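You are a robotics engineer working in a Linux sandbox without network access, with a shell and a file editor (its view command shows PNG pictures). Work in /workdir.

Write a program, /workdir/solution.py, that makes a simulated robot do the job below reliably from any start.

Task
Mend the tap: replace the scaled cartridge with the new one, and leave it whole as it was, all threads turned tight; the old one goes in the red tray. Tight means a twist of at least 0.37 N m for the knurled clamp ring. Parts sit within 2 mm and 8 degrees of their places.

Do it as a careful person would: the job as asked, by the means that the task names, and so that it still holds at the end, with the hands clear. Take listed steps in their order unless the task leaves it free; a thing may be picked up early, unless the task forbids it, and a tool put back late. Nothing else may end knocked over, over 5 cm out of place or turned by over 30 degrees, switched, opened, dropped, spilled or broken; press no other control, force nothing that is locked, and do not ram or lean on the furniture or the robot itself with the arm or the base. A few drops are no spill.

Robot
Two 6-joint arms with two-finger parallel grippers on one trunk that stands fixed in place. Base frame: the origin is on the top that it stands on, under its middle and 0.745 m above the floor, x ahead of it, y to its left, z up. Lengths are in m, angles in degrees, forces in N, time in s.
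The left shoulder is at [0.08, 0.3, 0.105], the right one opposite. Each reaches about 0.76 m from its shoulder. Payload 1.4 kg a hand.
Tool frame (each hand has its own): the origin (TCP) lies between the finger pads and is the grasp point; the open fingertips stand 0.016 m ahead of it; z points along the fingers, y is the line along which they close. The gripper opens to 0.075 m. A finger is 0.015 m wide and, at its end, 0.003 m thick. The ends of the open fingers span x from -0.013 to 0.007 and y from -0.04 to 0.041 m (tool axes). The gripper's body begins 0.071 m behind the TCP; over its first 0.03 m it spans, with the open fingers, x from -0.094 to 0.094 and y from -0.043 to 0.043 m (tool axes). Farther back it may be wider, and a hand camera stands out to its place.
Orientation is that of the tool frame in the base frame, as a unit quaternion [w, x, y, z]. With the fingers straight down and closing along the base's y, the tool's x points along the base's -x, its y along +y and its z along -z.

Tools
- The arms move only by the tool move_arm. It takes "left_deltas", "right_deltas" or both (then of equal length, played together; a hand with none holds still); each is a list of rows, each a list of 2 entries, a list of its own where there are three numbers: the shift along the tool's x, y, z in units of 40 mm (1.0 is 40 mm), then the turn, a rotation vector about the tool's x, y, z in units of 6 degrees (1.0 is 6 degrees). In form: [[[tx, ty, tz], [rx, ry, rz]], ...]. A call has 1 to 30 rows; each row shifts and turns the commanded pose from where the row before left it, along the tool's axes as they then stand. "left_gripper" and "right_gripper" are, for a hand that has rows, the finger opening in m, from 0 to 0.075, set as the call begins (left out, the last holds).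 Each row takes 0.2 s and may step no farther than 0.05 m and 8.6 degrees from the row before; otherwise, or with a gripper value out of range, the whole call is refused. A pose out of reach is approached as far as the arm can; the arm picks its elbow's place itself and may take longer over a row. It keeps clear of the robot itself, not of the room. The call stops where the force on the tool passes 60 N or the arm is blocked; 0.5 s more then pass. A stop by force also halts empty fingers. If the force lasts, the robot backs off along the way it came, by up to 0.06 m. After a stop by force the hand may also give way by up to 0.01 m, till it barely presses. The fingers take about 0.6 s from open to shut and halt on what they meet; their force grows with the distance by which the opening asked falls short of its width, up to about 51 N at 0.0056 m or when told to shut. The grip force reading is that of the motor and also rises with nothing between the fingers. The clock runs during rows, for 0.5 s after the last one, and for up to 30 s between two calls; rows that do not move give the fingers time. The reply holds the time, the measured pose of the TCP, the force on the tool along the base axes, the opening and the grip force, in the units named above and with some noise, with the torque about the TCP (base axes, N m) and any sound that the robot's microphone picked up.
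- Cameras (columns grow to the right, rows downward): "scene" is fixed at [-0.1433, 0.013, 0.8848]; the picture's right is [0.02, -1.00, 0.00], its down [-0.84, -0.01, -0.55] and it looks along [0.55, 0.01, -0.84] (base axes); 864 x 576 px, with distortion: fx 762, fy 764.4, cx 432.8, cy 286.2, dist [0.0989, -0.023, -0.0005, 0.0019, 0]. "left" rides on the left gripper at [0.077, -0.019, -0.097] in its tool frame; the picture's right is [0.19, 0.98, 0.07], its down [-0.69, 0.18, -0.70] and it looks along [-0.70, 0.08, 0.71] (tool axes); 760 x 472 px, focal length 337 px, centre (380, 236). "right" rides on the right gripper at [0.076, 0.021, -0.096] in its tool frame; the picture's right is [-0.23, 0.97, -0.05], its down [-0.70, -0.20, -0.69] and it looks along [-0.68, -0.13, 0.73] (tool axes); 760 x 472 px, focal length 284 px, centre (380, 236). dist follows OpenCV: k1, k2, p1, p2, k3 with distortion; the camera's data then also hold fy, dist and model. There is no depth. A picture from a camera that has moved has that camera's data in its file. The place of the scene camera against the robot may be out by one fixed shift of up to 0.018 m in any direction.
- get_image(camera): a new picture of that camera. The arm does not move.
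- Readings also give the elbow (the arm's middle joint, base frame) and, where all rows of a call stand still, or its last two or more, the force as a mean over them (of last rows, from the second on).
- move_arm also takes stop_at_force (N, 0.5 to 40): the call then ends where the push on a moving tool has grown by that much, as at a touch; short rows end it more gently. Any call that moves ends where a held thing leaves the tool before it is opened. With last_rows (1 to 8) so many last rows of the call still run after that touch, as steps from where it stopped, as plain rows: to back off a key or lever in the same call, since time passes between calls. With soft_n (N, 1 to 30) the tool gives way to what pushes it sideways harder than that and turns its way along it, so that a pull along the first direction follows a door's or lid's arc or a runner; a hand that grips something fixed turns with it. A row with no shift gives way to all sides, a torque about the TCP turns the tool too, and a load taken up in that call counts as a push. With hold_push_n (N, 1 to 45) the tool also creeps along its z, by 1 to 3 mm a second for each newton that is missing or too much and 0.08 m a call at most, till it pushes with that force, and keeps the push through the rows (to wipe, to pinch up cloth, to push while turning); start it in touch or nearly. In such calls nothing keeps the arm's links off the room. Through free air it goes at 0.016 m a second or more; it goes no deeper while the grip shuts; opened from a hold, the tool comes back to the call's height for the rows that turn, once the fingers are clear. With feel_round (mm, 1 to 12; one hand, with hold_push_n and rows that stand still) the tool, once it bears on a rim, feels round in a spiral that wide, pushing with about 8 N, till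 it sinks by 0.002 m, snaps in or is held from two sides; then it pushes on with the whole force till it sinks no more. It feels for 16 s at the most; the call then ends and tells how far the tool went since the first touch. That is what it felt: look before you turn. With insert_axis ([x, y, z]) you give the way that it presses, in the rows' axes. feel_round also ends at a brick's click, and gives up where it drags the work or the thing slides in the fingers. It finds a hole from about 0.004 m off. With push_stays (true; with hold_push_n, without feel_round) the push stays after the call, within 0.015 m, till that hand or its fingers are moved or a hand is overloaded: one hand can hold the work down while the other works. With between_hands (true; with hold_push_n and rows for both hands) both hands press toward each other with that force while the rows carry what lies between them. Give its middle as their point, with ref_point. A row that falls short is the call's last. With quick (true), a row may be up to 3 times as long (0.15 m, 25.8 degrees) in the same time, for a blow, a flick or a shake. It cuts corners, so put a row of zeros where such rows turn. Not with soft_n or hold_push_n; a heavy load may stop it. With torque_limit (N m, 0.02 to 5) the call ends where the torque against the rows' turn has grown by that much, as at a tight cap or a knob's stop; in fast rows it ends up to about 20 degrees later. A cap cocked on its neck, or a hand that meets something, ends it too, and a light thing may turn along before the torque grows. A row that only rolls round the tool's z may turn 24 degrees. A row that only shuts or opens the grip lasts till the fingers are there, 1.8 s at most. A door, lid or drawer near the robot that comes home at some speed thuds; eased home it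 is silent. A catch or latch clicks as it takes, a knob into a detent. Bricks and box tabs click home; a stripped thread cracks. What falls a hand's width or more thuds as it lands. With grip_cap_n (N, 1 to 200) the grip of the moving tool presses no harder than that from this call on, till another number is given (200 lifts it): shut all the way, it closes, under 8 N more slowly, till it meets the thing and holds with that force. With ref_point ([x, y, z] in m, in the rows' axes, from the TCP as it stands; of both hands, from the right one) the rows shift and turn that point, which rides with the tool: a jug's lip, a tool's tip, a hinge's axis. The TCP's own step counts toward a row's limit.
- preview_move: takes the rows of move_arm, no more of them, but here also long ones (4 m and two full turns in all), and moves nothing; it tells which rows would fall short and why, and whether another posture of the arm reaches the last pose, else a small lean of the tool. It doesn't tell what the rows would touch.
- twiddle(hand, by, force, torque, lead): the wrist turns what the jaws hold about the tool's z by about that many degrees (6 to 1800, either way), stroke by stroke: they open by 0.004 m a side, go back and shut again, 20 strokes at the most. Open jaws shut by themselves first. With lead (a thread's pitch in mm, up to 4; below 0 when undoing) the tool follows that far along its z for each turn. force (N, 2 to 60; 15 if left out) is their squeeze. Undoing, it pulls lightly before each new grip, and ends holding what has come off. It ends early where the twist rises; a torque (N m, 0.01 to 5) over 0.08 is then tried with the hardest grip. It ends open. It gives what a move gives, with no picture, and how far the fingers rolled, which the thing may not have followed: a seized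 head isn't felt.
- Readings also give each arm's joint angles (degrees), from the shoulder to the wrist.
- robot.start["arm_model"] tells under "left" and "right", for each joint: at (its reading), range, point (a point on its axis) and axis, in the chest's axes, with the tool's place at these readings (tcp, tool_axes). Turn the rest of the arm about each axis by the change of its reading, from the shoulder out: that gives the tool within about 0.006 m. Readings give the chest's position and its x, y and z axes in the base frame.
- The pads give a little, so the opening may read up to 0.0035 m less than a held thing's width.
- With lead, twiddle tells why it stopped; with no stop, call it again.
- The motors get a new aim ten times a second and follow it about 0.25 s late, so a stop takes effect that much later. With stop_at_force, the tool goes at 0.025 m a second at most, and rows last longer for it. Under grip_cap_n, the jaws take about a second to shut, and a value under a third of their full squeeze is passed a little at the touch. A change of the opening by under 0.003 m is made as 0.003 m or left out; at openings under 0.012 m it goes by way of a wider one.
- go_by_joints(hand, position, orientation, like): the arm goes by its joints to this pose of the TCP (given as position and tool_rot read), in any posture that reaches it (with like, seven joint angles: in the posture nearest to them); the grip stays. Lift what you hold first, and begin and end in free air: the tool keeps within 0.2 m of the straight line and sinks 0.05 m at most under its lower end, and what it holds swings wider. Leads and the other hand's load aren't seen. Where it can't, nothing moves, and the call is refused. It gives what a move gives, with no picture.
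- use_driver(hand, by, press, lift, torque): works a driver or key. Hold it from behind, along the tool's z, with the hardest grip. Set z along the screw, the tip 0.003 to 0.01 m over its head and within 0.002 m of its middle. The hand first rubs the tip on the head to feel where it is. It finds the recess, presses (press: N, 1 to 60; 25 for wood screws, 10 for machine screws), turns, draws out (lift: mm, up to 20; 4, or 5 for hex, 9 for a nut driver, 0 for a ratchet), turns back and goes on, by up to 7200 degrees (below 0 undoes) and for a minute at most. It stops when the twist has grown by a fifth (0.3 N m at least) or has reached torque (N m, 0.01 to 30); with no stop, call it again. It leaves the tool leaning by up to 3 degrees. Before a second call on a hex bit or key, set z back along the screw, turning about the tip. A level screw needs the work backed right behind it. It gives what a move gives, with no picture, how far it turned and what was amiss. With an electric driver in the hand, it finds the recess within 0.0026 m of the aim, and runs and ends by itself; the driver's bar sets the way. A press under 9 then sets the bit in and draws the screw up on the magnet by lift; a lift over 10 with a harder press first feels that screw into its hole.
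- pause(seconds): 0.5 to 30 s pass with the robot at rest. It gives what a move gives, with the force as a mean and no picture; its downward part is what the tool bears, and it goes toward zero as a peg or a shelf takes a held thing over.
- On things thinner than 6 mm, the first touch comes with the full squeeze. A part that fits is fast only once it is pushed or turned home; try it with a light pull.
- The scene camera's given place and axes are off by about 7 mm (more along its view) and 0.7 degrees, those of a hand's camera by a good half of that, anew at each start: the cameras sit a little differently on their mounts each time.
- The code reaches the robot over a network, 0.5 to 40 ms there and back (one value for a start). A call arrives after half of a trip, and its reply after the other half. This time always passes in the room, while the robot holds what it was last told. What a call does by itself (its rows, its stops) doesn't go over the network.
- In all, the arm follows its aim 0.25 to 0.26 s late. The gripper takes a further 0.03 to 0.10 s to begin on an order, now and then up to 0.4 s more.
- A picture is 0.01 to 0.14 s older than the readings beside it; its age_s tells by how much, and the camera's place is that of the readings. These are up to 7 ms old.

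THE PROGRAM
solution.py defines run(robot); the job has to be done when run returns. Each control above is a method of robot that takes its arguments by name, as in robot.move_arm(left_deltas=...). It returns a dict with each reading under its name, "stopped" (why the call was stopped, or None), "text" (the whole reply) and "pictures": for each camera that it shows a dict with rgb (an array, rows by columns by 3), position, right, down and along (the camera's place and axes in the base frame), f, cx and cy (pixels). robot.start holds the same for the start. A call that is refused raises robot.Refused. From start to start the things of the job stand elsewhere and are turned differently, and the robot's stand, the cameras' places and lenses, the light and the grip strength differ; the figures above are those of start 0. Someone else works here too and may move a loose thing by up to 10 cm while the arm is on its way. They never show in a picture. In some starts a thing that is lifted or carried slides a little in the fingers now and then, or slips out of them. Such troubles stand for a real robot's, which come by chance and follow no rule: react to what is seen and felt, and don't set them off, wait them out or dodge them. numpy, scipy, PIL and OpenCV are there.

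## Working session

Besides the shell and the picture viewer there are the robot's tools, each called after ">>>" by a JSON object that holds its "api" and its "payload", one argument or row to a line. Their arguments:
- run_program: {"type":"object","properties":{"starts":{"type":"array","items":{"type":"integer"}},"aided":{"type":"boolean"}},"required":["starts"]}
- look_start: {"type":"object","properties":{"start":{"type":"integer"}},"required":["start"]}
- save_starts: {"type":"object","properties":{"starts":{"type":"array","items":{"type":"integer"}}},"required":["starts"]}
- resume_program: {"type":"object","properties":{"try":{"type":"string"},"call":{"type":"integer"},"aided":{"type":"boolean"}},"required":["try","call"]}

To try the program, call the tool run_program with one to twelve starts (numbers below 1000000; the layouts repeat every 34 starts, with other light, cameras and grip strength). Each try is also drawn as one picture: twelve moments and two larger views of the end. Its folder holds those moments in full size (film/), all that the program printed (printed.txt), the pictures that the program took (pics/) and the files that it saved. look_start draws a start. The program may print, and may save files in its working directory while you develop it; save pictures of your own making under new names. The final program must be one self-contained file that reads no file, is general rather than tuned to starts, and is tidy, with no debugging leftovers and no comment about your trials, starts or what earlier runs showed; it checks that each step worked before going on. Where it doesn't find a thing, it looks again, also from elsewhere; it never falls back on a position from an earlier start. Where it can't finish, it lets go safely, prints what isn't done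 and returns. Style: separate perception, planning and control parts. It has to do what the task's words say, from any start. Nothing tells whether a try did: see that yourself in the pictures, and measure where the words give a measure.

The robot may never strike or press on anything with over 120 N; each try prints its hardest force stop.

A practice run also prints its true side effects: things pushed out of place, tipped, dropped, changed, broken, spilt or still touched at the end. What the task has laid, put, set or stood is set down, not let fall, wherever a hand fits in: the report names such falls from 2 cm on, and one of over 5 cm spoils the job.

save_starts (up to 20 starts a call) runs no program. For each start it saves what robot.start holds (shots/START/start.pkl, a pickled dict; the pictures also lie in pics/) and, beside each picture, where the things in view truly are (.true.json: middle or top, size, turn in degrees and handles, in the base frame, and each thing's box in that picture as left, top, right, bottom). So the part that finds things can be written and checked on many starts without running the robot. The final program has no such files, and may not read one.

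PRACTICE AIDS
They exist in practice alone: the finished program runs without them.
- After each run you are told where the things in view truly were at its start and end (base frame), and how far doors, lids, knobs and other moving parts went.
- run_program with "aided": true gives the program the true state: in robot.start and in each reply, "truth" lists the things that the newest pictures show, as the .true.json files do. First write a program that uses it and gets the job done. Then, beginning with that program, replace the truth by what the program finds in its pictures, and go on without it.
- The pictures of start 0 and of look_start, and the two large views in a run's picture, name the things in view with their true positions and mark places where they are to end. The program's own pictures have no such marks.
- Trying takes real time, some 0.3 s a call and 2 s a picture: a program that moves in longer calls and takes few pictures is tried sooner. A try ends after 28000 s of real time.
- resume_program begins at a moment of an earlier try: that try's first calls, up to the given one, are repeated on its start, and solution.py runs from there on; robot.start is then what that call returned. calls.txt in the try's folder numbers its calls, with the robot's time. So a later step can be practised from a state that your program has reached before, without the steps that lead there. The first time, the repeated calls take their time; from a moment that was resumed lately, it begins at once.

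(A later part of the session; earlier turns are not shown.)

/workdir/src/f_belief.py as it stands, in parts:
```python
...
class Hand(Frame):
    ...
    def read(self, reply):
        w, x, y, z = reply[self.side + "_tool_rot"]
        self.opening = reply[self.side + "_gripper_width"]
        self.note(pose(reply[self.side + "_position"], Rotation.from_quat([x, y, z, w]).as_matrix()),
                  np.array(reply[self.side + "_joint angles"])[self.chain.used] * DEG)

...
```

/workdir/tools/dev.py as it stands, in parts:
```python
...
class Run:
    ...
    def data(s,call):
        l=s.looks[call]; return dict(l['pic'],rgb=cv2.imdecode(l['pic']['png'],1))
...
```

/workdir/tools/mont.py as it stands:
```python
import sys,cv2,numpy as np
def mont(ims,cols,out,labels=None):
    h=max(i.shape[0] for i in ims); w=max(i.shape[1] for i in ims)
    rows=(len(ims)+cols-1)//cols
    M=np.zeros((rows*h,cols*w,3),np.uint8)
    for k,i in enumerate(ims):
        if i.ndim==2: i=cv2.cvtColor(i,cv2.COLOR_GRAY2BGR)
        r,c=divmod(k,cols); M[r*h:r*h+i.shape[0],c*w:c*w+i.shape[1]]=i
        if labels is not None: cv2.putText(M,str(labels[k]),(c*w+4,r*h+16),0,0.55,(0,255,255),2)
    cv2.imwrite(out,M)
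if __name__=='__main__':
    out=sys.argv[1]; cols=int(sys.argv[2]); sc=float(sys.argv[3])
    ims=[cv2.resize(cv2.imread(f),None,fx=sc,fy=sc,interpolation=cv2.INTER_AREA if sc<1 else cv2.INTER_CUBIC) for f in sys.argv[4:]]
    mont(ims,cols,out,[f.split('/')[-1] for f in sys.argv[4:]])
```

```bash
cd /workdir && cat src/f_belief.py src/e_arm.py; cat mk.sh tools/debug.py
```

```text
# ======================================================================================
# Perception, part 2: what is believed about the things, the cameras and the arms
# ======================================================================================

class Estimate:
    """A pose, and how its error (a nudge in its own frame) follows from the errors of the filter's numbers."""

    def __init__(self, T, slopes):
        self.pose, self.slopes = T, slopes

    def __matmul__(self, other):
        return Estimate(self.pose @ other.pose, adjoint(inverse(other.pose)) @ self.slopes + other.slopes)

    def inverse(self):
        return Estimate(inverse(self.pose), -adjoint(self.pose) @ self.slopes)


class Filter:
    """One Kalman filter over the errors of all frames."""

    def __init__(self):
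        self.frames, self.covariance = [], np.zeros((0, 0))

    def add(self, frame, covariance):
        slots = slice(len(self.covariance), len(self.covariance) + len(covariance))
        self.covariance = np.pad(self.covariance, (0, len(covariance)))
        self.covariance[slots, slots] = covariance
        self.frames.append(frame)
        return slots

    def spread(self, estimate):
        return estimate.slopes @ self.covariance @ estimate.slopes.T

    def update(self, estimate, prior, mean, covariance):
        """Takes in a fit of an estimate's nudge that started from the given prior."""
        gain = self.covariance @ estimate.slopes.T @ np.linalg.inv(prior)
        self.covariance = self.covariance - gain @ (prior - covariance) @ gain.T
        self.covariance = (self.covariance + self.covariance.T) / 2
        for frame in self.frames:
            frame.correct((gain @ mean)[frame.slots])


class Frame:
    """An uncertain pose in a parent frame."""

    def __init__(self, filter_, parent, T, covariance):
        self.filter, self.parent, self.pose = filter_, parent, T
        self.slots = filter_.add(self, covariance)

    def own_slopes(self):
        return np.eye(6)

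    def estimate(self):
        slopes = np.zeros((6, len(self.filter.covariance)))
        slopes[:, self.slots] = self.own_slopes()
        own = Estimate(self.pose, slopes)
        return self.parent.estimate() @ own if self.parent else own

    def seen_from(self, other):
        return other.estimate().inverse() @ self.estimate()

    @property
    def place(self):
        """The pose in the base frame."""
        return self.parent.place @ self.pose if self.parent else self.pose

    @property
    def position(self):
        return self.place[:3, 3]

    def within(self, other):
        return inverse(other.place) @ self.place

    def correct(self, change):
        self.pose = self.pose @ nudge(change)

    def loosen(self, covariance):
        self.filter.covariance[self.slots, self.slots] += covariance

    def attach(self, parent, T, covariance, inherited=(0, 0, 0, 0, 0, 0)):
        """Puts the frame at T in a new parent; the marked parts of its error stay what they were."""
        change = np.eye(len(self.filter.covariance))
        change[self.slots] = self.seen_from(parent).slopes * np.array(inherited)[:, None]
        self.filter.covariance = change @ self.filter.covariance @ change.T
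        self.parent, self.pose = parent, T
        self.loosen(covariance)


class Hand(Frame):
    """Where a tool truly is. Each joint is off its reading by a steady offset and by play that changes."""
    OFFSET, PLAY = 1.8 * DEG, 0.35 * DEG

    def __init__(self, filter_, start, side):
        super().__init__(filter_, None, None, np.diag(np.repeat([self.OFFSET, self.PLAY], 6) ** 2))
        self.side, self.chain, self.errors = side, Chain(start, side), np.zeros(12)
        self.joints, self.troubled = self.chain.home, []  # troubled: postures in which something went wrong
        self.read(start)
        mount = inverse(self.chain.forward(self.joints)) @ Picture(start["pictures"][side]).given
        self.camera, self.given_mount = Frame(filter_, self, mount, doubt((2.5, 2.5, 4), 0.35)), mount
        self.bulk = Bulk(self.chain, mount[:3, 3])

    @property
    def offsets(self):
        return self.errors[:6] + self.errors[6:]

    def read(self, reply):
        w, x, y, z = reply[self.side + "_tool_rot"]
        self.opening = reply[self.side + "_gripper_width"]
        self.note(pose(reply[self.side + "_position"], Rotation.from_quat([x, y, z, w]).as_matrix()),
                  np.array(reply[self.side + "_joint angles"])[self.chain.used] * DEG)

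    def note(self, tool, angles):
        """Takes in a new reading of the tool's pose. The farther a joint has gone, the less is known of its play."""
        joints = self.chain.solve(tool, angles, -10 * DEG)[0][0]
        travel = np.abs(joints - self.joints)
        keep = np.ones(len(self.filter.covariance))
        keep[self.slots][6:] = np.exp(-np.minimum(travel / (10 * DEG), 0.03) - travel / (25 * DEG)
                                      - travel.max() / (80 * DEG))
        self.filter.covariance *= np.outer(keep, keep)
        self.filter.covariance += np.diag((1 - keep ** 2) * self.PLAY ** 2)
        self.joints = joints
        self.correct(self.errors * (keep[self.slots] - 1))

    def strain(self):
        """Notes that a great load has come or gone, under which the joints give unread."""
        self.loosen(np.diag(np.repeat([0, 1 * DEG], 6) ** 2))

    def correct(self, change):
        self.errors = self.errors + change
        self.pose = self.chain.forward(self.joints + self.offsets)

    def own_slopes(self):
        slopes = np.kron(np.eye(2), self.pose[:3, :3].T) @ self.chain.slopes(self.joints + self.offsets)[1]
        return np.c_[slopes, slopes]

    def readings_for(self, targets, near=None):
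        """The joint readings at which the tool is truly at each target, and by how far it falls short."""
        joints, short = self.chain.solve(targets, near, -6 * DEG)
        return joints - self.offsets, short

    def balls(self, joints=None, opening=None, **load):
        joints = self.joints if joints is None else joints
        return self.bulk.balls(joints + self.offsets, self.opening if opening is None else opening, **load)


class Thing(Frame):
    """A thing of the job. It has no parent while it is not known where it is."""

    def __init__(self, filter_, model):
        super().__init__(filter_, None, np.eye(4), doubt(1, 1))
        self.model, self.name, self.seated = model, model.name, False

    def attach(self, *arguments, **options):
        super().attach(*arguments, **options)
        self.seated = False

    def lose(self):
        self.parent, self.pose, self.seated = None, self.place, False


class World:
    """All frames that the job needs."""

    def __init__(self, start):
        self.filter = Filter()
        self.table = Frame(self.filter, None, np.eye(4), doubt((0, 0, 7), 0))
        self.hands = self.left, self.right = [Hand(self.filter, start, side) for side in ("left", "right")]
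        scene = Frame(self.filter, None, Picture(start["pictures"]["scene"]).given, doubt((9, 9, 14), 0.6))
        self.cameras = {"scene": scene, "left": self.left.camera, "right": self.right.camera}
        self.things = [Thing(self.filter, model) for model in (
            TAP, GREY_TRAY, RED_TRAY, OLD_CARTRIDGE, NEW_CARTRIDGE, RING, DOME, LEVER, LEAFLET)]
        (self.tap, self.grey_tray, self.red_tray, self.old, self.new, self.ring, self.dome, self.lever,
         self.leaflet) = self.things
        for part in (self.old, self.ring, self.dome, self.lever):
            self.seat(part)

    def seat(self, part):
        part.attach(self.tap, shift(z=part.model.seat), doubt(0.1, 0.1))
        part.seated = True

    def hold(self, hand, part, T):
        """Notes that a part is in the fingers, which fix it best along the line on which they close."""
        part.attach(hand, T, doubt((0.8, 0.15, 1), (0.4, 1.2, 0.4), inverse(T)) + doubt(0, (0, 0, 1.5)))

    def known(self, frame):
        return frame in (self.table, *self.hands) or (frame is not None and self.known(frame.parent))

    def held_by(self, hand):
        return next((thing for thing in self.things if thing.parent is hand), None)

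    def members(self, thing):
        """A thing and the parts that are seated in it."""
        return [thing] + [part for part in self.things if part.seated and part.parent is thing]

    def inside(self, tray, positions):
        """How far positions lie within the outline of a tray."""
        return (tray.model.half - np.abs(apply(inverse(tray.place), positions)[..., :2])).min(-1)

    def floor(self, positions):
        """The height of what a thing would stand on at each position."""
        height = np.zeros(np.shape(positions)[:-1])
        for tray in filter(self.known, (self.grey_tray, self.red_tray)):
            height = np.where(self.inside(tray, positions) > 0, Tray.FLOOR, height)
        return height + self.table.position[2]

    def stand(self, thing, place, covariance, **options):
        """Notes that a thing rests on the table or in a tray, at a pose in the base frame."""
        thing.attach(self.table, inverse(self.table.place) @ place, covariance, **options)


# ======================================================================================
# Kinematics of one arm; joint angles and poses may come in stacks
# ======================================================================================

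class Chain:
    """The six joints of an arm, from the model that the robot gives."""

    def __init__(self, start, side):
        model = start["arm_model"][side]
        self.used = [k for k, (low, high) in enumerate(model["range"]) if high > low]
        chest = pose(start["chest position"], np.array(start["chest axes"], float).T)
        self.home = np.array(model["at"])[self.used] * DEG
        self.low, self.high = np.array(model["range"])[self.used].T * DEG
        self.points = apply(chest, np.array(model["point"])[self.used])
        self.axes = unit(np.array(model["axis"])[self.used] @ chest[:3, :3].T)
        self.tool = chest @ pose(model["tcp"], Rotation.from_matrix(np.array(model["tool_axes"]).T).as_matrix())
        self.foot = self.points[0] * [1, 1, 0]
        self.twists = np.zeros((6, 4, 4))
        for twist, point, axis in zip(self.twists, self.points, self.axes):
            twist[:3] = np.c_[skew(axis), np.cross(point, axis)]

    def links(self, joints):
        """How the base and each link have moved from the posture in which the model is given."""
        angles = np.moveaxis(joints - self.home, -1, 0)[..., None, None]
        frames = [np.eye(4) + 0 * angles[0]]
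        for twist, angle in zip(self.twists, angles):
            frames.append(frames[-1] @ (np.eye(4) + np.sin(angle) * twist + (1 - np.cos(angle)) * (twist @ twist)))
        return np.stack(frames, -3)

    def forward(self, joints):
        return self.links(joints)[..., -1, :, :] @ self.tool

    def slopes(self, joints):
        """The tool's pose, and how it shifts and turns along the base axes with each joint."""
        frames = self.links(joints)
        tool, turns = frames[..., -1, :, :] @ self.tool, frames[..., :6, :3, :3]
        axes = (turns @ self.axes[..., None])[..., 0]
        arms = tool[..., None, :3, 3] - (turns @ self.points[..., None])[..., 0] - frames[..., :6, :3, 3]
        return tool, np.concatenate([np.cross(axes, arms), axes], -1).swapaxes(-1, -2)

    def solve(self, targets, near=None, spare=0.0, strictness=0.15):
        """The joint angles that come nearest to a stack of poses, and by how far each falls short."""
        targets = np.reshape(targets, (-1, 4, 4))
        joints = np.zeros((len(targets), 6)) + ([0, 0.1, 1.8, 0.8, np.pi / 2, 0] if near is None else near)
        if near is None:
            away = bearing(targets[:, :3, 3] - self.foot) - bearing(self.tool[:3, 3] - self.foot)
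            joints[:, 0] = self.home[0] + away * self.axes[0, 2]
        weights = np.repeat([1, strictness], 3)
        for _ in range(40):
            tool, slopes = self.slopes(joints)
            error = np.c_[(targets - tool)[:, :3, 3], rotation_vector(targets @ inverse(tool))] * weights
            slopes = slopes * weights[:, None]
            pull = (error[:, None] @ slopes)[:, 0]
            free = ~np.where(pull > 0, joints >= self.high - spare, joints <= self.low + spare)
            slopes = slopes * free[:, None]
            step = np.linalg.solve(slopes.swapaxes(1, 2) @ slopes + 1e-6 * np.eye(6), (pull * free)[..., None])[..., 0]
            if np.abs(step).max() < 1e-5:
                break
            step /= np.maximum(1, np.abs(step).max(1, keepdims=True) / 0.3)
            joints = np.clip(joints + step, self.low + spare, self.high - spare)
        return joints, length(error)

    def margin(self, joints):
        """How far the nearest joint is from its end."""
        return np.minimum(joints - self.low, self.high - joints).min(-1)


class Bulk:
    """Balls that cover an arm, from the base to the fingers."""

    def __init__(self, chain, camera):
        self.chain, self.camera = chain, camera / MM
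        shoulder, elbow, wrist = chain.points[1:4]
        self.trunk = [(0, chain.foot + UP * z, 0.04) for z in (0.03, 0.07)]
        self.trunk += [(2, shoulder + share * (elbow - shoulder), 0.036) for share in (0, 0.17, 0.34, 0.51, 0.7)]
        self.limb = [(3, elbow + share * (wrist - elbow), 0.05 - 0.012 * share) for share in np.linspace(0, 1, 6)]
        self.limb += [(4, apply(chain.tool, np.array(point) * MM), 0.035) for point in ((-108, 0, -165), (-85, 0, -210))]
        self.first_of_hand = len(self.trunk) + len(self.limb)

    def hand(self, opening):
        """Rows of x, y, z and radius in the tool frame."""
        rows = [(-43, 0, -165, 35), (-43, 0, -120, 35), (*self.camera + (6, 0, -7), 21),
                (*self.camera * (0.45, 0.6, 1.15), 12)]
        for side, half in ((-1, -opening / MM / 2), (1, opening / MM / 2)):
            rows += [(x, side * 27, -88, 19) for x in (-78, -46, -12)]
            rows += [(x, half + side * y, z, r) for x, y, z, r in (
                (0, 17, -62, 16), (-44, 17, -62, 16), (-1, 10, -36, 9), (-42, 10, -36, 9),
                (3, 4, -12, 4), (-24, 4, -12, 4), (2, 1.5, 11, 2))]
        return np.array(rows) * MM

    def balls(self, joints, opening, load=np.zeros((0, 3))):
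        """Their middles for each posture, and their radii; load are more points in the tool frame."""
        hand = np.vstack([self.hand(opening), np.c_[load, np.zeros(len(load))]])
        links, points, radii = zip(*self.trunk, *self.limb, *((6, apply(self.chain.tool, b[:3]), b[3]) for b in hand))
        frames = self.chain.links(joints)[..., list(links), :3, :]
        return (frames @ np.c_[np.array(points), np.ones(len(points))][..., None])[..., 0], np.array(radii)
#!/bin/bash
# mk.sh            debug build      | mk.sh final
# mk.sh STATE.pkl SKIP [LAST] [FIRST-expr]   resume build
cd /workdir
if [ "$1" = final ]; then cat src/[a-j]_*.py > solution.py; python3 -m py_compile solution.py; exit; fi
cat src/[a-j]_*.py tools/snap.py tools/debug.py > solution.py; [ -n "$4" ] && cat ex.py >> solution.py
python3 - "$@" <<'P' >> solution.py
import sys,base64,zlib
a=sys.argv[1:]+['']*4
print('RESUME=%r'%(base64.b64encode(zlib.compress(open(a[0],'rb').read())).decode() if a[0] else None))
print('SKIP=%s; LAST=%s; FIRST=%r'%(a[1] or 0,a[2] or None,a[3]))
P
python3 -m py_compile solution.py
import pickle, time, traceback, base64, zlib, functools
class D:
    calls=0; clock=0; depth=0; out=None; truth=None; job=None; looks=None; cpu=0; fits=[]
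def say(*a):
    D.out.write('%4d %5.0f '%(D.calls,D.clock)+'  '*D.depth+' '.join(str(x) for x in a)+'\n'); D.out.flush()
class Proxy:
    def __init__(s,robot,start): s.r=robot; s.Refused=robot.Refused; s.start=start
    def __getattr__(s,name):
        def call(**k):
            D.calls+=1
            try: r=getattr(s.r,name)(**k)
            except s.r.Refused as e:
                say('!! REFUSED',name,str(e)[:200]); raise
            D.clock=r.get('clock',D.clock)
            if r.get('truth'): D.truth=r['truth']
            if name=='get_image':
                c=k['camera']; p=dict(r['pictures'][c]); p['png']=cv2.imencode('.png',np.asarray(p.pop('rgb'),np.uint8))[1]
                pickle.dump(dict(call=D.calls,cam=c,pic=p,state=snapshot(D.job.world),truth=r.get('truth')),D.looks); D.looks.flush()
            else:
                side=k.get('hand') or ('left' if 'left_deltas' in k else 'right')
                odd=[l for l in r['text'].split('\n') if l.strip() and not l.startswith(('clock','left','right','chest'))]
                say('.',name[:4],side[0],len(k.get(side+'_deltas',[])),{a:b for a,b in k.items() if a not in ('hand','position','orientation','like') and 'deltas' not in a} or '',
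                    f1(np.array(r[side+'_position'])*1000),'w%.1f'%(r[side+'_gripper_width']*1000),'g%.0f'%r[side+'_finger_force'],'F',f1(r[side+'_wrist_force'],0),'Tz%.2f'%r[side+'_wrist_torque'][2],
                    ('!! '+str(r['stopped'])) if r['stopped'] else '',('## '+' | '.join(odd)[:250]) if odd else '')
            return r
        return call
def nm(a):
    return getattr(a,'name',None) or getattr(a,'side',None) or getattr(a,'__name__',None) or ('%.4g'%a if isinstance(a,(int,float)) else a if isinstance(a,str) else '_')
def dump():
    j=D.job
    pickle.dump(dict(world=snapshot(j.world),start=D.start,arms=[{k:v for k,v in vars(a).items() if isinstance(v,(np.ndarray,float,int,bool))} for a in j.arms],
       job={k:v for k,v in vars(j).items() if isinstance(v,(str,float,int,bool,type(None),np.ndarray,set))},calls=D.calls),open('state_%d.pkl'%D.calls,'wb'))
def traced(cls,name):
    f=getattr(cls,name)
    @functools.wraps(f)
    def g(self,*a,**k):
        if name in ('attempt','screw_on_ring','line_up','start_on','twist_ring','fetch','recover'): dump()
        say('>'+name,*[nm(x) for x in a]); D.depth+=1
        try: return f(self,*a,**k)
        except Trouble as e:
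            if not getattr(e,'said',0): say('!! TROUBLE',type(e).__name__,e); e.said=1
            raise
        finally: D.depth-=1
    setattr(cls,name,g)
for c_ in Job.__mro__[:-1]:
    for n_,f_ in list(vars(c_).items()):
        if callable(f_) and not n_.startswith('_') and n_ not in ('view','look','rise_of','over_seat','ring_grip','ring_arc','steps','travel','look_from_both_sides','hand_direction','press_tap'): traced(c_,n_)
_best_fit=best_fit
def best_fit(*a,**k):
    f=_best_fit(*a,**k); D.fits=D.fits[-3:]+[f]; return f
_follow=View.follow
def follow(self,thing,*a,**k):
    w=self.world; D.fits=[]; cam=[n for n,c in w.cameras.items() if c is self.camera][0]; before=thing.within(self.camera)
    r=_follow(self,thing,*a,**k); extra=''
    if thing.parent in w.hands: extra+=' held'+six(thing.pose@turn(z=bearing(-inverse(thing.pose)[:3,0]))@turn(y=np.pi))
    if thing is not w.tap and w.known(w.tap) and length(thing.within(w.tap)[:2,3])<0.02:
        extra+=' ontap'+six(shift(z=-thing.model.seat)@thing.within(w.tap)@turn(z=0 if thing.model.period else -heading(thing.within(w.tap))))
        A,B=true_place(D.truth,'tap'),true_place(D.truth,thing.name)
        if A is not None and B is not None: extra+=' TRUE'+six(shift(z=-thing.model.seat)@inverse(A)@B,0)
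    else:
        B=true_place(D.truth,thing.name)
        if B is not None and thing.parent not in w.hands: extra+=' err'+f1(np.r_[(thing.position-B[:3,3])*1000,wrap(heading(thing.place)-heading(B),thing.model.period or 1e-9)/DEG],0)
    say('see',cam[0],thing.name,r,'/'.join('%.2f'%f.support for f in D.fits),'n%d'%(D.fits[0].count if D.fits else 0),'d'+six(inverse(before)@thing.within(self.camera)),extra); return r
View.follow=follow
_search=View.search
def search(self,thing,*a,**k):
    r=_search(self,thing,*a,**k); say('search',[n for n,c in self.world.cameras.items() if c is self.camera][0],thing.name,'%.2f'%r[0],six(r[1],0) if r[1] is not None else ''); return r
View.search=search
_key=View.key_scores
def key_scores(self,part,h):
    s=_key(self,part,h); b=h[np.argmax(s)]; B=true_place(D.truth,part.name)
    say('key %.0f'%(b/DEG),'%.1f'%s.max(),'next %.1f'%s[np.abs(wrap(h-b))>25*DEG].max(),'true %.0f'%(heading(B)/DEG%360) if B is not None else ''); return s
View.key_scores=key_scores
_bear=Arm.bear
def bear(self,way,*a,**k):
    try: return _bear(self,way,*a,**k)
    finally:
        w=self.world; h=w.held_by(self.hand)
        say('  bear',f1(k['force'],0) if 'force' in k else '','miss',six(pose(matrix=self.hand.place[:3,:3])@inverse(self.chain.forward(way[-1]))@self.chain.forward(self.hand.joints)@pose(matrix=self.hand.place[:3,:3].T)),
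            ('ontap'+six(shift(z=-h.model.seat)@h.within(w.tap)@turn(z=0 if h.model.period else -heading(h.within(w.tap))))) if h and length(h.within(w.tap)[:2,3])<0.02 else '')
Arm.bear=bear
_send=Arm.send
def send(self,aims,*a,**k):
    rec=dict(side=self.side,aim0=self.aim.copy(),q0=self.hand.joints.copy(),aims=np.array(aims),by=[f.name for f in traceback.extract_stack()[-9:-1] if f.name!='g'],held=nm(self.world.held_by(self.hand) or ''),sag=self.sag.copy())
    try: return _send(self,aims,*a,**k)
    finally: pickle.dump(dict(rec,q=self.hand.joints.copy(),call=D.calls,F=self.reply[self.side+'_wrist_force'],T=self.reply[self.side+'_wrist_torque']),D.moves); D.moves.flush()
Arm.send=send
_init=Job.__init__
def init(self,robot):
    _init(self,robot); D.job=self
    if RESUME:
        restore(self.world,RESUME['world']); vars(self).update(RESUME['job'])
        for a,d in zip(self.arms,RESUME['arms']): vars(a).update(d); a.take(robot.r.start)
Job.__init__=init
_steps=Job.steps
def steps(self):
    s=_steps(self)
    return (eval(FIRST,globals(),dict(j=self,w=self.world)) if FIRST else [])+s[SKIP:LAST]
Job.steps=steps
_run=run
def run(robot):
    global RESUME
    RESUME=pickle.loads(zlib.decompress(base64.b64decode(RESUME))) if isinstance(RESUME,str) else RESUME
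    D.out=open('say.txt','w'); D.looks=open('looks.pkl','wb'); D.moves=open('moves.pkl','wb'); D.calls=RESUME['calls'] if RESUME else 0; D.truth=robot.start.get('truth')
    start=RESUME['start'] if RESUME else robot.start
    D.start=dict(start,pictures={c:dict(p,rgb=np.zeros((4,4,3),np.uint8)) for c,p in start['pictures'].items()})
    pickle.dump(start,D.looks); t0=time.process_time()
    try: _run(Proxy(robot,start))
    except Exception: say('!! CRASH',traceback.format_exc()); print(traceback.format_exc()[-500:])
    dump(); say('END cpu %.0f'%(time.process_time()-t0))
```

```bash
cd /workdir && cat tools/s.sh; cat tools/dev.py | head -80; for r in 1 8 12 21 11 14; do echo == $r; grep -n '!!' runs/025_start$r/say.txt | cut -c1-170 | head -14; done
```

```text
#!/bin/bash
# s.sh RUN FROM TO [grep]
awk -v a=${2:-0} -v b=${3:-99999} '$1>=a && $1<=b' /workdir/runs/$1/say.txt | grep -E -- "${4:-.}" | sed -E "s/ +/ /g; s/\{'grip_cap_n': 200, /{/; s/'(left|right)_gripper': ([0-9.]{1,5})[0-9]*/\2/; s/^ ?([0-9]+) [0-9]+ /\1 /; s/-0\.0 /0 /g; s/ 0\.0 / 0 /g; s/\. move //; s/ True / /" | cut -c1-${W:-170}
import sys,pickle,glob,json,os,time
sys.path.insert(0,'/workdir/tools')
for _f in sorted(glob.glob('/workdir/src/[a-y]_*.py')): exec(compile(open(_f).read(),_f,'exec'))
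from mont import mont
np.set_printoptions(precision=2,suppress=True,linewidth=170)
def overlay(pic,solids,sc=3,pad=25,roi=None,flip=True,size=None):
    o=Outline(pic,solids)
    if roi is None:
        px=o.pixels if len(o.pixels) else np.array([[0,0],[pic.width,pic.height]])
        x0,y0=np.maximum(px.min(0)-pad,0).astype(int); x1,y1=np.minimum(px.max(0)+pad,[pic.width,pic.height]).astype(int)
    else: x0,y0,x1,y1=roi
    if size: sc=size/max(x1-x0,y1-y0)
    im=cv2.resize(pic.rgb[y0:y1,x0:x1,::-1].astype(np.uint8),None,fx=sc,fy=sc,interpolation=cv2.INTER_CUBIC)
    for p,r in zip(o.pixels,o.rim):
        q=((p-[x0,y0]+0.5)*sc-0.5)*16
        cv2.circle(im,(int(q[0]),int(q[1])),14,(0,255,0) if r else (255,0,255),-1,cv2.LINE_AA,4)
    return np.ascontiguousarray(im[::-1,::-1]) if flip else im
def q2T(p,q): return pose(p,Rotation.from_quat([q[1],q[2],q[3],q[0]]).as_matrix())
def loadlog(run):
    """list of dicts: cam, pic, reading(last)"""
    L=pickle.load(open(sorted(glob.glob(f'/workdir/runs/{run}/log.pkl')+glob.glob(f'/workdir/runs/{run}_*/log.pkl'))[0],'rb')); out=[]; last=None
    for tag,r in L:
        if 'left_position' in r: last=r
        for c,p in r.get('pictures',{}).items():
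            out.append(dict(tag=tag,cam=c,pic=Picture(p),read=last,truth=r.get('truth'),
                tool=q2T(last[c+'_position'],last[c+'_tool_rot']) if c!='scene' else None))
    return out,L
def mm(T):
    s=as_six(T); return np.r_[s[:3]*1000,s[3:]/DEG]
def bundle(items,g0,gs,rounds=((10,6),(6,3),(3,2),(2,),(2,)),verbose=True,minsup=0.0):
    """items: list of (scene(g,l), local spread). g0 dict name->value, gs dict/number sigma (same units)."""
    names=list(g0); g=np.array([g0[n] for n in names],float); gi=g.copy()
    sg=np.array([gs.get(n,gs.get('*')) if isinstance(gs,dict) else gs for n in names],float)
    loc=[None]*len(items); D=lambda v:dict(zip(names,v))
    for reaches in rounds:
        H=np.diag(1/sg**2); b=-(g-gi)/sg**2; sups=[]
        for i,(sc,sp) in enumerate(items):
            f=Fit(lambda l:sc(D(g),l),np.diag(np.square(sp)),reaches,loc[i]); loc[i]=f.numbers; sups.append(f.support)
            if f.support<minsup: continue
            outs=[Outline(p,s) for p,s in sc(D(g),f.numbers)]; J=[]
            n=len(f.numbers)
            for k in range(n+len(g)):
                d=np.zeros(n+len(g)); d[k]=1e-5 if k<n else 0.01
                v=sc(D(g+d[n:]),f.numbers+d[:n])
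                J.append(np.concatenate([o.offsets(x[1]) for o,x in zip(outs,v)])/d[k])
            J=np.array(J).T; J[np.abs(J)>1e5]=0
            r=reaches[-1]
            for o in outs: o.search(r)
            found,score,w=(np.concatenate([getattr(o,a) for o in outs]) for a in ('found','score','weight'))
            s=max(0.45*r,0.6); m=score*np.exp(-0.5*(found/s)**2); sh=m/(m.sum(1,keepdims=True)+0.2); t=w/(5*(0.7*s)**2)
            A=J.T@(J*(t*sh.sum(1))[:,None]); c=J.T@(t*(sh*found).sum(1))
            A[:n,:n]+=f.prior; c[:n]-=f.prior@f.numbers
            K=np.linalg.solve(A[:n,:n],A[:n,n:]).T
            H+=A[n:,n:]-K@A[:n,n:]; b+=c[n:]-K@c[:n]
        g=g+np.linalg.solve(H,b); sd=np.sqrt(np.diag(np.linalg.inv(H)))
    if verbose: print(' '.join(f'{n}={v:.2f}({s:.2f})' for n,v,s in zip(names,g,sd))); print('support',np.array(sups))
    return D(g),loc
def views(run):
    L=pickle.load(open(glob.glob(f'/workdir/runs/{run}*/log.pkl')[0],'rb')); V=[];last=None
    for t,r in L:
        if 'left_position' in r: last=r
        if 'cam_from_tap' in r:
            c,p=list(r['pictures'].items())[0]
            V.append(dict(tag=t,cam=c,pic=Picture(p),T=r['cam_from_tap'],mount=r['mount'],w=last[c+'_gripper_width'],truth=r.get('truth')))
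    return V
def frozen(f,g0):
    """same edge counts whatever g is"""
    ref=f(g0)
    def h(g):
        out=[]
        for s,r in zip(f(g),ref):
            if s is r: out.append(s)
            elif isinstance(s,Lathe): s.counts=r.counts; out.append(s)
            else: out.append(Loft(s.sections/MM,s.frame,s.colour,s.weight,r.counts))
        return out
    return h
def item(v,f,g0,sp=(1.5,0.5),T=None):
    hs=[(s,v['mount']) for s in hand_solids(v['w'])]; f=frozen(f,g0); T=v['T'] if T is None else T
    return (lambda g,l:[(v['pic'],[(s,T@nudge(l)) for s in f(g)]+hs)],[sp[0]*MM]*3+[sp[1]*DEG]*3)

== 1
282: 154   236           !! TROUBLE Stopped a pose was out of reach
296: 159   246           !! TROUBLE Stopped a pose was out of reach
514: 291   456       . move l 22 {'torque_limit': 0.2} [264.3 75.8 123.3] w49.8 g20 F [-1 -0 -0] Tz-0.28 !! stopped in row 10 (left hand): the torque grew by the amount a
684: 380   545       !! TROUBLE Trouble the dome does not sit in its place
803: 444   620       . move l 16  [314.1 267.3 99.6] w0.0 g37 F [0 0 1] Tz0.00 !! stopped in row 5 (left hand): the held thing left the tool; the commanded pose is now th
806: 446   621       !! TROUBLE Dropped the lever slipped out of the fingers
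== 8
223: 122   193         . move l 14  [359.6 303.8 121.5] w0.0 g45 F [-0 0 -1] Tz0.03 !! stopped in row 10 (left hand): the held thing left the tool; the commanded pose is 
226: 124   194         !! TROUBLE Dropped the clamp ring slipped out of the fingers
262: 144   220       !! TROUBLE Trouble the clamp ring cannot be found
297: 161   243       !! TROUBLE Trouble the clamp ring cannot be found
332: 178   266       !! TROUBLE Trouble the clamp ring cannot be found
367: 195   288       !! TROUBLE Trouble the clamp ring cannot be found
== 12
80:  36    53         . move l 1  [330.0 130.9 209.7] w0.0 g46 F [0 -0 0] Tz-0.02 !! stopped in row 1 (left hand): the held thing left the tool; the commanded pose is now
81:  37    54         . go_b l 0  [330.0 130.8 209.7] w0.0 g46 F [-0 1 0] Tz0.00 !! stopped (left hand): the held thing left the tool; the commanded pose is now the measu
84:  38    54         !! TROUBLE Dropped the lever slipped out of the fingers
501: 282   449       . move l 22 {'torque_limit': 0.2} [305.3 140.2 128.4] w48.8 g18 F [-3 2 0] Tz-0.14 !! stopped in row 10 (left hand): the torque grew by the amount as
675: 377   553           !! TROUBLE Missing the lever is not where it was
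713: 398   589       !! TROUBLE Trouble the lever cannot be found
747: 413   618           !! TROUBLE Missing the lever is not where it was
773: 424   638           !! TROUBLE Missing the lever is not where it was
812: 446   676       !! TROUBLE Trouble the lever cannot be found
== 21
276: 152   255       !! TROUBLE Missing the red tray is not where it was
292: 156   262       !! TROUBLE Missing the red tray is not where it was
308: 160   269       !! TROUBLE Missing the red tray is not where it was
324: 164   277       !! TROUBLE Missing the red tray is not where it was
344: 170   286       !! TROUBLE Missing the red tray is not where it was
== 11
376: 210   320       !! TROUBLE Trouble the new cartridge does not sit in its place
604: 341   516       . move l 22 {'torque_limit': 0.2} [224.4 9.8 126.3] w48.8 g17 F [-1 3 -0] Tz-0.21 !! stopped in row 11 (left hand): the torque grew by the amount ask
== 14
498: 288   441       . move l 22 {'torque_limit': 0.2} [339.3 97.8 123.9] w49.9 g20 F [0 0 0] Tz-0.13 !! stopped in row 10 (left hand): the torque grew by the amount aske
545: 314   466         . move r 3  [409.5 44.1 18.2] w0.0 g0 F [1 1 0] Tz0.02 !! stopped in row 3 (right hand): the force on the tool passed its limit at 60 N (the readin
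549: 316   468         !! TROUBLE Stopped stopped in row 3 (right hand): the force on the tool passed its limit at 60 N (the readings are from after the stop); the comman
776: 457   726       . move l 22 {'torque_limit': 0.2} [331.0 103.7 123.4] w49.0 g21 F [-0 3 -0] Tz-0.28 !! stopped in row 11 (left hand): the torque grew by the amount a
```

```bash
cd /workdir && sed -n 80,200p tools/dev.py; W=190 tools/s.sh 025_start12 26 52; echo; W=190 tools/s.sh 025_start8 114 132; echo;  W=190 tools/s.sh 025_start1 438 456
```

```text
def truth(s):
    T={}
    for c in ('scene','left','right'):
        for t in json.load(open(f'/workdir/shots/{s}/pics/000_{c}.true.json'))['things']:
            if 'centre' in t: T[t['name']]=t
    return T
OFFS={'spare basin mixer':32,'new cartridge':1.7,'scaled cartridge':1.7,'mixer lever':33.4,'mixer leaflet':-22.5}
def true_pose(t): return shift(*t['centre'][:2],t['foot_top_z'][0])@turn(z=t['yaw']*DEG)@shift(y=OFFS.get(t['name'],0)*MM)
def start(s): return pickle.load(open(f'/workdir/shots/{s}/start.pkl','rb'))
exec(open('/workdir/tools/snap.py').read())
def stream(path):
    out=[]
    with open(path,'rb') as f:
        while True:
            try: out.append(pickle.load(f))
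            except (EOFError,pickle.UnpicklingError): return out
class Run:
    def __init__(s,name):
        L=stream(f'/workdir/runs/{name}/looks.pkl'); s.start=L[0]; s.looks={l['call']:l for l in L[1:]}; s.w=World(s.start); s.name=name
    def data(s,call):
        l=s.looks[call]; return dict(l['pic'],rgb=cv2.imdecode(l['pic']['png'],1))
    def view(s,call):
        l=s.looks[call]; restore(s.w,l['state']); return View(s.w,l['cam'],s.data(call))
    def show(s,call,follow=(),size=520,things=None,hand=True,roi=None,raw=False):
        v=s.view(call); w=s.w
        for n in follow: v.follow(getattr(w,n))
        fb=inverse(v.camera.place); th=[getattr(w,n) for n in things] if things else [t for t in w.things if w.known(t)]
        so=[(x,fb@t.place) for t in th for x in t.model.solids]
        if roi is None and things:
            px=Outline(v.picture,so).pixels
            if len(px): c=(px.min(0)+px.max(0))/2; h=(px.max(0)-px.min(0)).max()/2+30; roi=[int(x) for x in (*np.maximum(c-h,0),*np.minimum(c+h,[v.picture.width,v.picture.height]))]
        if hand and v.camera.parent: so+=[(x,fb@v.camera.parent.place) for x in hand_solids(v.camera.parent.opening,1.0)]
        if roi is None: roi=(0,0,v.picture.width,v.picture.height)
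        if raw: so=[(so[0][0],shift(z=-1))]
        return overlay(v.picture,so,roi=roi,size=size,flip=v.camera.parent is not None)
def moves_of(name,skip=('plug',)):
    r=Run(name); last={}
    for c,l in r.looks.items():
        for t in l['truth'] or []:
            if 'centre' in t and not any(k in t['name'] for k in skip):
                p=np.array(t['centre']); n=t['name']
                if n in last and length(p-last[n][1])>0.004 and p[2]<0.06 and last[n][1][2]<0.06 or (n in last and 'leaflet' in n and length(p-last[n][1])>0.004): print(name,last[n][0],'->',c,n,np.round((p-last[n][1])*1000))
                last[n]=(c,p)
26 l 4 {0.062} [304.1 141.9 175.5] w62.0 g0 F [-1 -0 0] Tz0.02 
27 see l tap 0.56/0.56 n433 d[-0.3 0.6 0.5 0.1 0 0.4] err[7 -2 1 -1]
28 l 2 [305.5 141.9 158.7] w62.0 g0 F [2 -2 1] Tz0.02 
28 >close_on left lever
29 l 1 {0.0} [305.6 141.5 158.5] w37.3 g60 F [2 -2 1] Tz0.16 
29 >pull_off lever
30 l 2 [305.9 141.5 158.7] w37.3 g60 F [-0 -3 -3] Tz0.08 
30 bear [0 0 4] miss [0.3 0 0.2 0 0 0.1] ontap[0.5 0.1 0.2 0 -0.1 0.1]
31 l 1 [306.0 141.5 158.9] w37.3 g60 F [-2 -1 -8] Tz0.19 
31 bear [0 0 7] miss [0.4 0 0.2 0 -0.1 0.1] ontap[0.5 0.3 0.4 0.1 -0.2 0.1]
32 l 2 [305.9 141.2 159.0] w37.3 g60 F [-2 -0 -11] Tz-0.07 
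32 bear [0 0 10] miss [0.3 -0.3 0.1 0 -0.1 0.1] ontap[0.7 0 0.5 0.1 -0.2 0.1]
33 l 1 [305.3 140.2 159.3] w37.3 g60 F [-2 2 -16] Tz-0.14 
33 bear [0 0 13] miss [-0.3 -1.3 0.3 -0.1 -0.1 -0.0] ontap[1.4 -1.0 0.9 0 -0.3 -0.1]
34 l 1 [306.2 141.1 159.4] w37.3 g60 F [-1 1 -19] Tz-0.02 
34 bear [0 0 16] miss [0.6 -0.4 0.1 -0.2 -0.1 0.1] ontap[1.0 0.2 1.0 0 -0.4 0.0]
35 l 1 [305.8 140.1 159.7] w37.3 g60 F [-2 2 -21] Tz-0.05 
35 bear [0 0 19] miss [0.2 -1.4 0.3 -0.2 -0.3 -0.0] ontap[1.8 -0.6 1.3 0.1 -0.4 -0.1]
36 l 1 [330.0 130.9 209.7] w0.0 g46 F [0 -0 0] Tz-0.02 !! stopped in row 1 (left hand): the held thing left the tool; the commanded pose is now the measured one ## heard: pop | stopped in ro
37 . go_b l 0 [330.0 130.8 209.7] w0.0 g46 F [-0 1 0] Tz0.00 !! stopped (left hand): the held thing left the tool; the commanded pose is now the measured one ## stopped (left hand): the held
38 . go_b r 0 [313.0 93.7 34.3] w0.0 g46 F [0 0 0] Tz-0.03 
38 bear [0 0 22] miss [13.0 -4.4 54.9 -6.1 -11.3 0.7] 
38 !! TROUBLE Dropped the lever slipped out of the fingers
38 >recover _
38 >get_clear
38 >rest right left
39 r 1 [313.0 93.7 34.3] w0.0 g46 F [0 0 0] Tz0.02 
40 r 5 [313.1 52.8 78.1] w0.0 g46 F [2 2 -2] Tz-0.01 
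41 r 14 {0.075} [301.7 -381.0 201.5] w74.9 g0 F [2 -0 2] Tz-0.06 
42 l 8 {0.075} [287.7 385.7 196.6] w74.9 g0 F [2 0 1] Tz0.05 
42 >seek lever _ 0.25
43 >spot lever _ _ 0.25
43 search scene lever 0.42 [400 -23 3 -0 -0 -165]
43 >rest right left
44 l 11 [286.6 245.5 172.1] w74.9 g0 F [1 -0 2] Tz0.05 
44 >spot lever _ _ 0.25
45 search scene lever 0.30 [400 -28 3 0 0 3]
46 search left lever 0.27 [283 -5 -1 0 0 150]
46 >rest right left
47 l 11 {0.075} [289.0 385.0 196.1] w74.9 g0 F [-1 -2 -2] Tz-0.03 
48 r 11 [264.0 -35.5 221.5] w74.9 g0 F [-3 -3 -3] Tz0.02 
48 >spot lever _ _ 0.25
49 search scene lever 0.22 [446 186 -1 0 0 173]
50 search right lever 0.28 [356 213 -1 0 0 74]
50 >rest right left
51 r 11 {0.075} [301.4 -381.3 199.7] w74.9 g0 F [2 -1 2] Tz0.00 
52 l 5 [186.8 290.2 170.3] w74.9 g0 F [1 -1 2] Tz-0.03 
52 >spot lever _ _ 0.25

114 l 1 {0.069} [402.8 119.6 125.3] w69.4 g0 F [1 -1 0] Tz0.02 
114 >grip_ring -0.548 0.384 0.004083
115 l 18 [403.1 125.0 124.4] w69.4 g0 F [-1 -0 -0] Tz0.02 
116 see l tap 0.55/0.53 n617 d[0.0 0.5 -0.1 0.1 0 -0.2] err[9 -6 1 -1]
116 see l clamp ring 0.62/0.62 n157 d[0.0 0.3 -0.3 -0.1 0.1 0.1] ontap[0.0 0.1 3.9 0 0.1 0.0] TRUE[0 0 4 -0 -0 -103]
117 l 1 {0.0} [403.6 124.8 124.5] w49.0 g59 F [-1 0 0] Tz0.02 
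118 l 18 {'torque_limit': 0.3} [402.5 119.4 125.5] w49.0 g59 F [-3 4 0] Tz-0.05 
118 bear miss [0.0 -1.4 0.7 -0.4 -0.1 -0.4] 
119 l 2 [403.3 119.1 133.2] w49.0 g59 F [1 -1 0] Tz0.01 
119 bear miss [0.6 -0.2 2.7 0 -0.1 -0.1] 
120 l 10 [400.2 125.7 172.6] w49.0 g59 F [3 -2 1] Tz0.03 
121 see l tap 0.62/0.62 n590 d[-0.3 0.7 0.6 0.1 -0.1 0.3] err[9 -6 1 -1]
121 see l clamp ring 0.62/0.62 n195 d[-0.1 -0.3 -0.4 0.1 0.2 0.0] held[4.9 0.1 20.1 -0.1 21.8 -0.0] ontap[-2.7 -1.0 52.7 -0.2 0.7 0.0] TRUE[-2 -1 53 0 0 -33]
121 >park left clamp ring left
121 >set_down left clamp ring _
122 l 14 [359.6 303.8 121.5] w0.0 g45 F [-0 0 -1] Tz0.03 !! stopped in row 10 (left hand): the held thing left the tool; the commanded pose is now the measured one ## heard: thud | stopped i
123 . go_b l 0 [359.6 303.6 121.5] w0.0 g45 F [1 -0 0] Tz-0.01 
124 . go_b r 0 [398.5 70.1 31.5] w0.0 g45 F [-1 -0 -1] Tz0.00 
124 !! TROUBLE Dropped the clamp ring slipped out of the fingers
124 >recover _
124 >get_clear
124 >rest right left
125 r 1 [398.0 70.5 31.0] w0.0 g45 F [-0 -1 1] Tz0.01 
126 r 5 [391.3 34.4 76.5] w0.0 g45 F [4 3 0] Tz-0.04 
127 r 13 {0.075} [299.5 -379.3 199.9] w74.8 g0 F [-0 1 -1] Tz-0.02 
128 l 5 {0.075} [283.0 386.1 197.1] w75.1 g0 F [-0 -0 -2] Tz0.06 
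128 >seek clamp ring _ 0.25
129 >spot clamp ring _ _ 0.25
129 search scene clamp ring 0.25 [393 262 -3 0 0 0]
129 >rest right left
130 l 8 [258.5 375.1 167.1] w75.1 g0 F [3 1 2] Tz0.01 
130 >spot clamp ring _ _ 0.25
131 search scene clamp ring 0.24 [393 262 -3 0 0 -0]
132 search left clamp ring 0.32 [390 262 -3 0 0 -0]
132 >rest right left

438 l 4 {0.062} [285.4 354.5 34.4] w61.7 g0 F [-0 -0 1] Tz0.02 
439 see l lever 0.60/0.60 n279 d[-1.3 -0.4 -0.6 0 0.2 0.1] err[9 -3 -0 -1]
440 l 2 [285.2 353.8 18.4] w61.7 g0 F [-0 1 2] Tz-0.02 
440 >close_on left lever
441 l 1 {0.0} [285.3 353.5 17.5] w37.2 g51 F [-0 1 1] Tz-0.02 
442 l 3 [281.5 352.8 40.4] w37.2 g51 F [1 -1 -3] Tz-0.02 
442 >hold_tap
443 r 1 [309.5 9.9 4.2] w0.0 g39 F [7 3 13] Tz-0.11 
443 bear miss [46.1 -25.8 -15.4 -7.6 -9.4 -8.3] 
443 >line_up lever 0
444 l 16 [314.1 267.3 99.6] w0.0 g37 F [0 0 1] Tz0.00 !! stopped in row 5 (left hand): the held thing left the tool; the commanded pose is now the measured one ## stopped in row 5 (left hand
445 . go_b l 0 [314.1 267.3 99.6] w0.0 g36 F [0 -1 -0] Tz-0.02 
446 . go_b r 0 [316.6 12.9 10.4] w0.0 g40 F [0 1 -2] Tz0.04 
446 !! TROUBLE Dropped the lever slipped out of the fingers
446 >recover _
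446 >get_clear
446 >rest right left
447 r 1 [317.1 12.6 10.3] w0.0 g39 F [-1 -1 0] Tz0.00 
448 r 5 [305.3 -22.4 59.4] w0.0 g40 F [-1 2 -1] Tz-0.04 
449 r 11 {0.075} [302.2 -375.6 205.1] w75.0 g0 F [-2 -0 -4] Tz-0.03 
450 l 5 {0.075} [287.7 389.8 197.6] w75.0 g0 F [-0 -1 0] Tz0.10 
450 >seek lever _ 0.25
451 >spot lever _ _ 0.25
451 search scene lever 0.27 [115 250 -7 0 0 -5]
451 >rest right left
452 l 5 [207.0 283.0 160.1] w75.0 g0 F [1 -1 2] Tz0.06 
452 >spot lever _ _ 0.25
453 search scene lever 0.28 [119 310 -7 0 0 -3]
454 search left lever 0.59 [309 318 -3 0 0 -23]
454 see l lever 0.59/0.59 n286 d[1.0 2.1 -4.5 -0.1 0.9 0.2] err[13 -5 -0 1]
454 >put_on lever
454 >fetch lever
454 >pick_up lever _ choose_grip
454 >grasp left lever choose_grip
455 l 7 {0.075} [284.5 302.0 60.8] w75.0 g0 F [0 1 0] Tz-0.03 
456 see l lever 0.56/0.56 n276 d[-3.9 -2.1 -1.2 -0.2 0.5 -1.9] err[11 -5 0 -1]
```

```bash
cd /workdir && export OMP_NUM_THREADS=1 OPENBLAS_NUM_THREADS=1 && cat tools/snap.py && cat > /tmp/a.py <<'E'
exec(open('/workdir/tools/dev.py').read())
ims=[]
for name,calls in (('025_start8',(129,132)),('025_start12',(43,46))):
    r=Run(name)
    for c in calls:
        d=r.data(c); im=d['rgb'][...,::-1]
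        if r.looks[c]['cam']!='scene': im=im[::-1,::-1]
        ims.append(cv2.resize(np.ascontiguousarray(im),(760,490)))
        print(name,c,[ (t['name'],t.get('centre'),t.get('size'),t.get('yaw'),{k:v for k,v in t.items() if k not in('name','centre','size','yaw','box')}) for t in r.looks[c]['truth'] if t['name'] in ('clamp ring','mixer lever') or 'plug' in t['name'] or 'ring' in t['name']])
cv2.imwrite('/tmp/m.png',np.vstack([np.hstack(ims[:2]),np.hstack(ims[2:])]))
E
python3 /tmp/a.py
```

```text
# ---------------- development only: state snapshots ----------------
def snapshot(world):
    F=world.filter.frames
    return dict(cov=world.filter.covariance.copy(),frames=[dict(pose=f.pose.copy(),parent=F.index(f.parent) if f.parent else None,
        **{k:(np.copy(getattr(f,k)) if isinstance(getattr(f,k),np.ndarray) else getattr(f,k)) for k in ('seated','errors','joints','opening') if hasattr(f,k)}) for f in F])
def restore(world,s):
    F=world.filter.frames; n=len(s['cov']); world.filter.covariance[:n,:n]=s['cov']
    for f,d in zip(F,s['frames']):
        for k,v in d.items(): setattr(f,k,(F[v] if v is not None else None) if k=='parent' else (np.copy(v) if isinstance(v,np.ndarray) else v))
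TRUE_NAMES={'tap':'spare basin mixer','grey tray':'grey spares tray','red tray':'red tray','old cartridge':'scaled cartridge','new cartridge':'new cartridge','clamp ring':'clamp ring','dome':'dome cover','lever':'mixer lever','leaflet':'mixer leaflet'}
TRUE_OFFS={'spare basin mixer':32,'new cartridge':1.7,'scaled cartridge':1.7,'mixer lever':33.4,'mixer leaflet':-22.5}
def true_place(tr,name):
    for t in tr or []:
        if TRUE_NAMES.get(name,name) in t['name'] and 'foot_top_z' in t:
            return shift(*t['centre'][:2],t['foot_top_z'][0])@turn(z=t['yaw']*DEG)@shift(y=TRUE_OFFS.get(t['name'],0)*MM)
def f1(v,n=1): return '['+' '.join('%.*f'%(n,x) for x in np.ravel(v))+']'
def six(T,n=1):
    s=as_six(T); return f1(np.r_[s[:3]*1000,s[3:]/DEG],n)
025_start8 129 [('knurled clamp ring', [0.379, 0.268, 0.016], [0.049, 0.049, 0.016], -44.0, {'tilt': 32, 'foot_top_z': [-0.004, 0.037]}), ('mixer lever', [0.333, 0.271, 0.013], [0.038, 0.105, 0.034], -40.0, {'tilt': 0, 'foot_top_z': [-0.004, 0.03]}), ('lever plug', [0.355, 0.297, 0.023], [0.018, 0.018, 0.017], -40.0, {'tilt': 0, 'foot_top_z': [0.014, 0.031]})]
025_start8 132 [('knurled clamp ring', [0.379, 0.268, 0.016], [0.049, 0.049, 0.016], -44.0, {'tilt': 32, 'foot_top_z': [-0.004, 0.037]}), ('mixer lever', [0.333, 0.271, 0.013], [0.038, 0.105, 0.034], -40.0, {'tilt': 0, 'foot_top_z': [-0.004, 0.03]}), ('lever plug', [0.355, 0.297, 0.023], [0.018, 0.018, 0.017], -40.0, {'tilt': 0, 'foot_top_z': [0.014, 0.031]})]
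025_start12 43 [('mixer lever', [0.476, 0.182, 0.013], [0.038, 0.105, 0.034], -128.0, {'tilt': 90, 'foot_top_z': [-0.011, 0.038]}), ('lever plug', [0.448, 0.162, 0.017], [0.018, 0.018, 0.017], -120.0, {'tilt': 91, 'foot_top_z': [0.007, 0.027]})]
025_start12 46 [('mixer lever', [0.476, 0.182, 0.013], [0.038, 0.105, 0.034], -128.0, {'tilt': 90, 'foot_top_z': [-0.011, 0.038]}), ('lever plug', [0.448, 0.162, 0.017], [0.018, 0.018, 0.017], -120.0, {'tilt': 91, 'foot_top_z': [0.007, 0.027]})]
```

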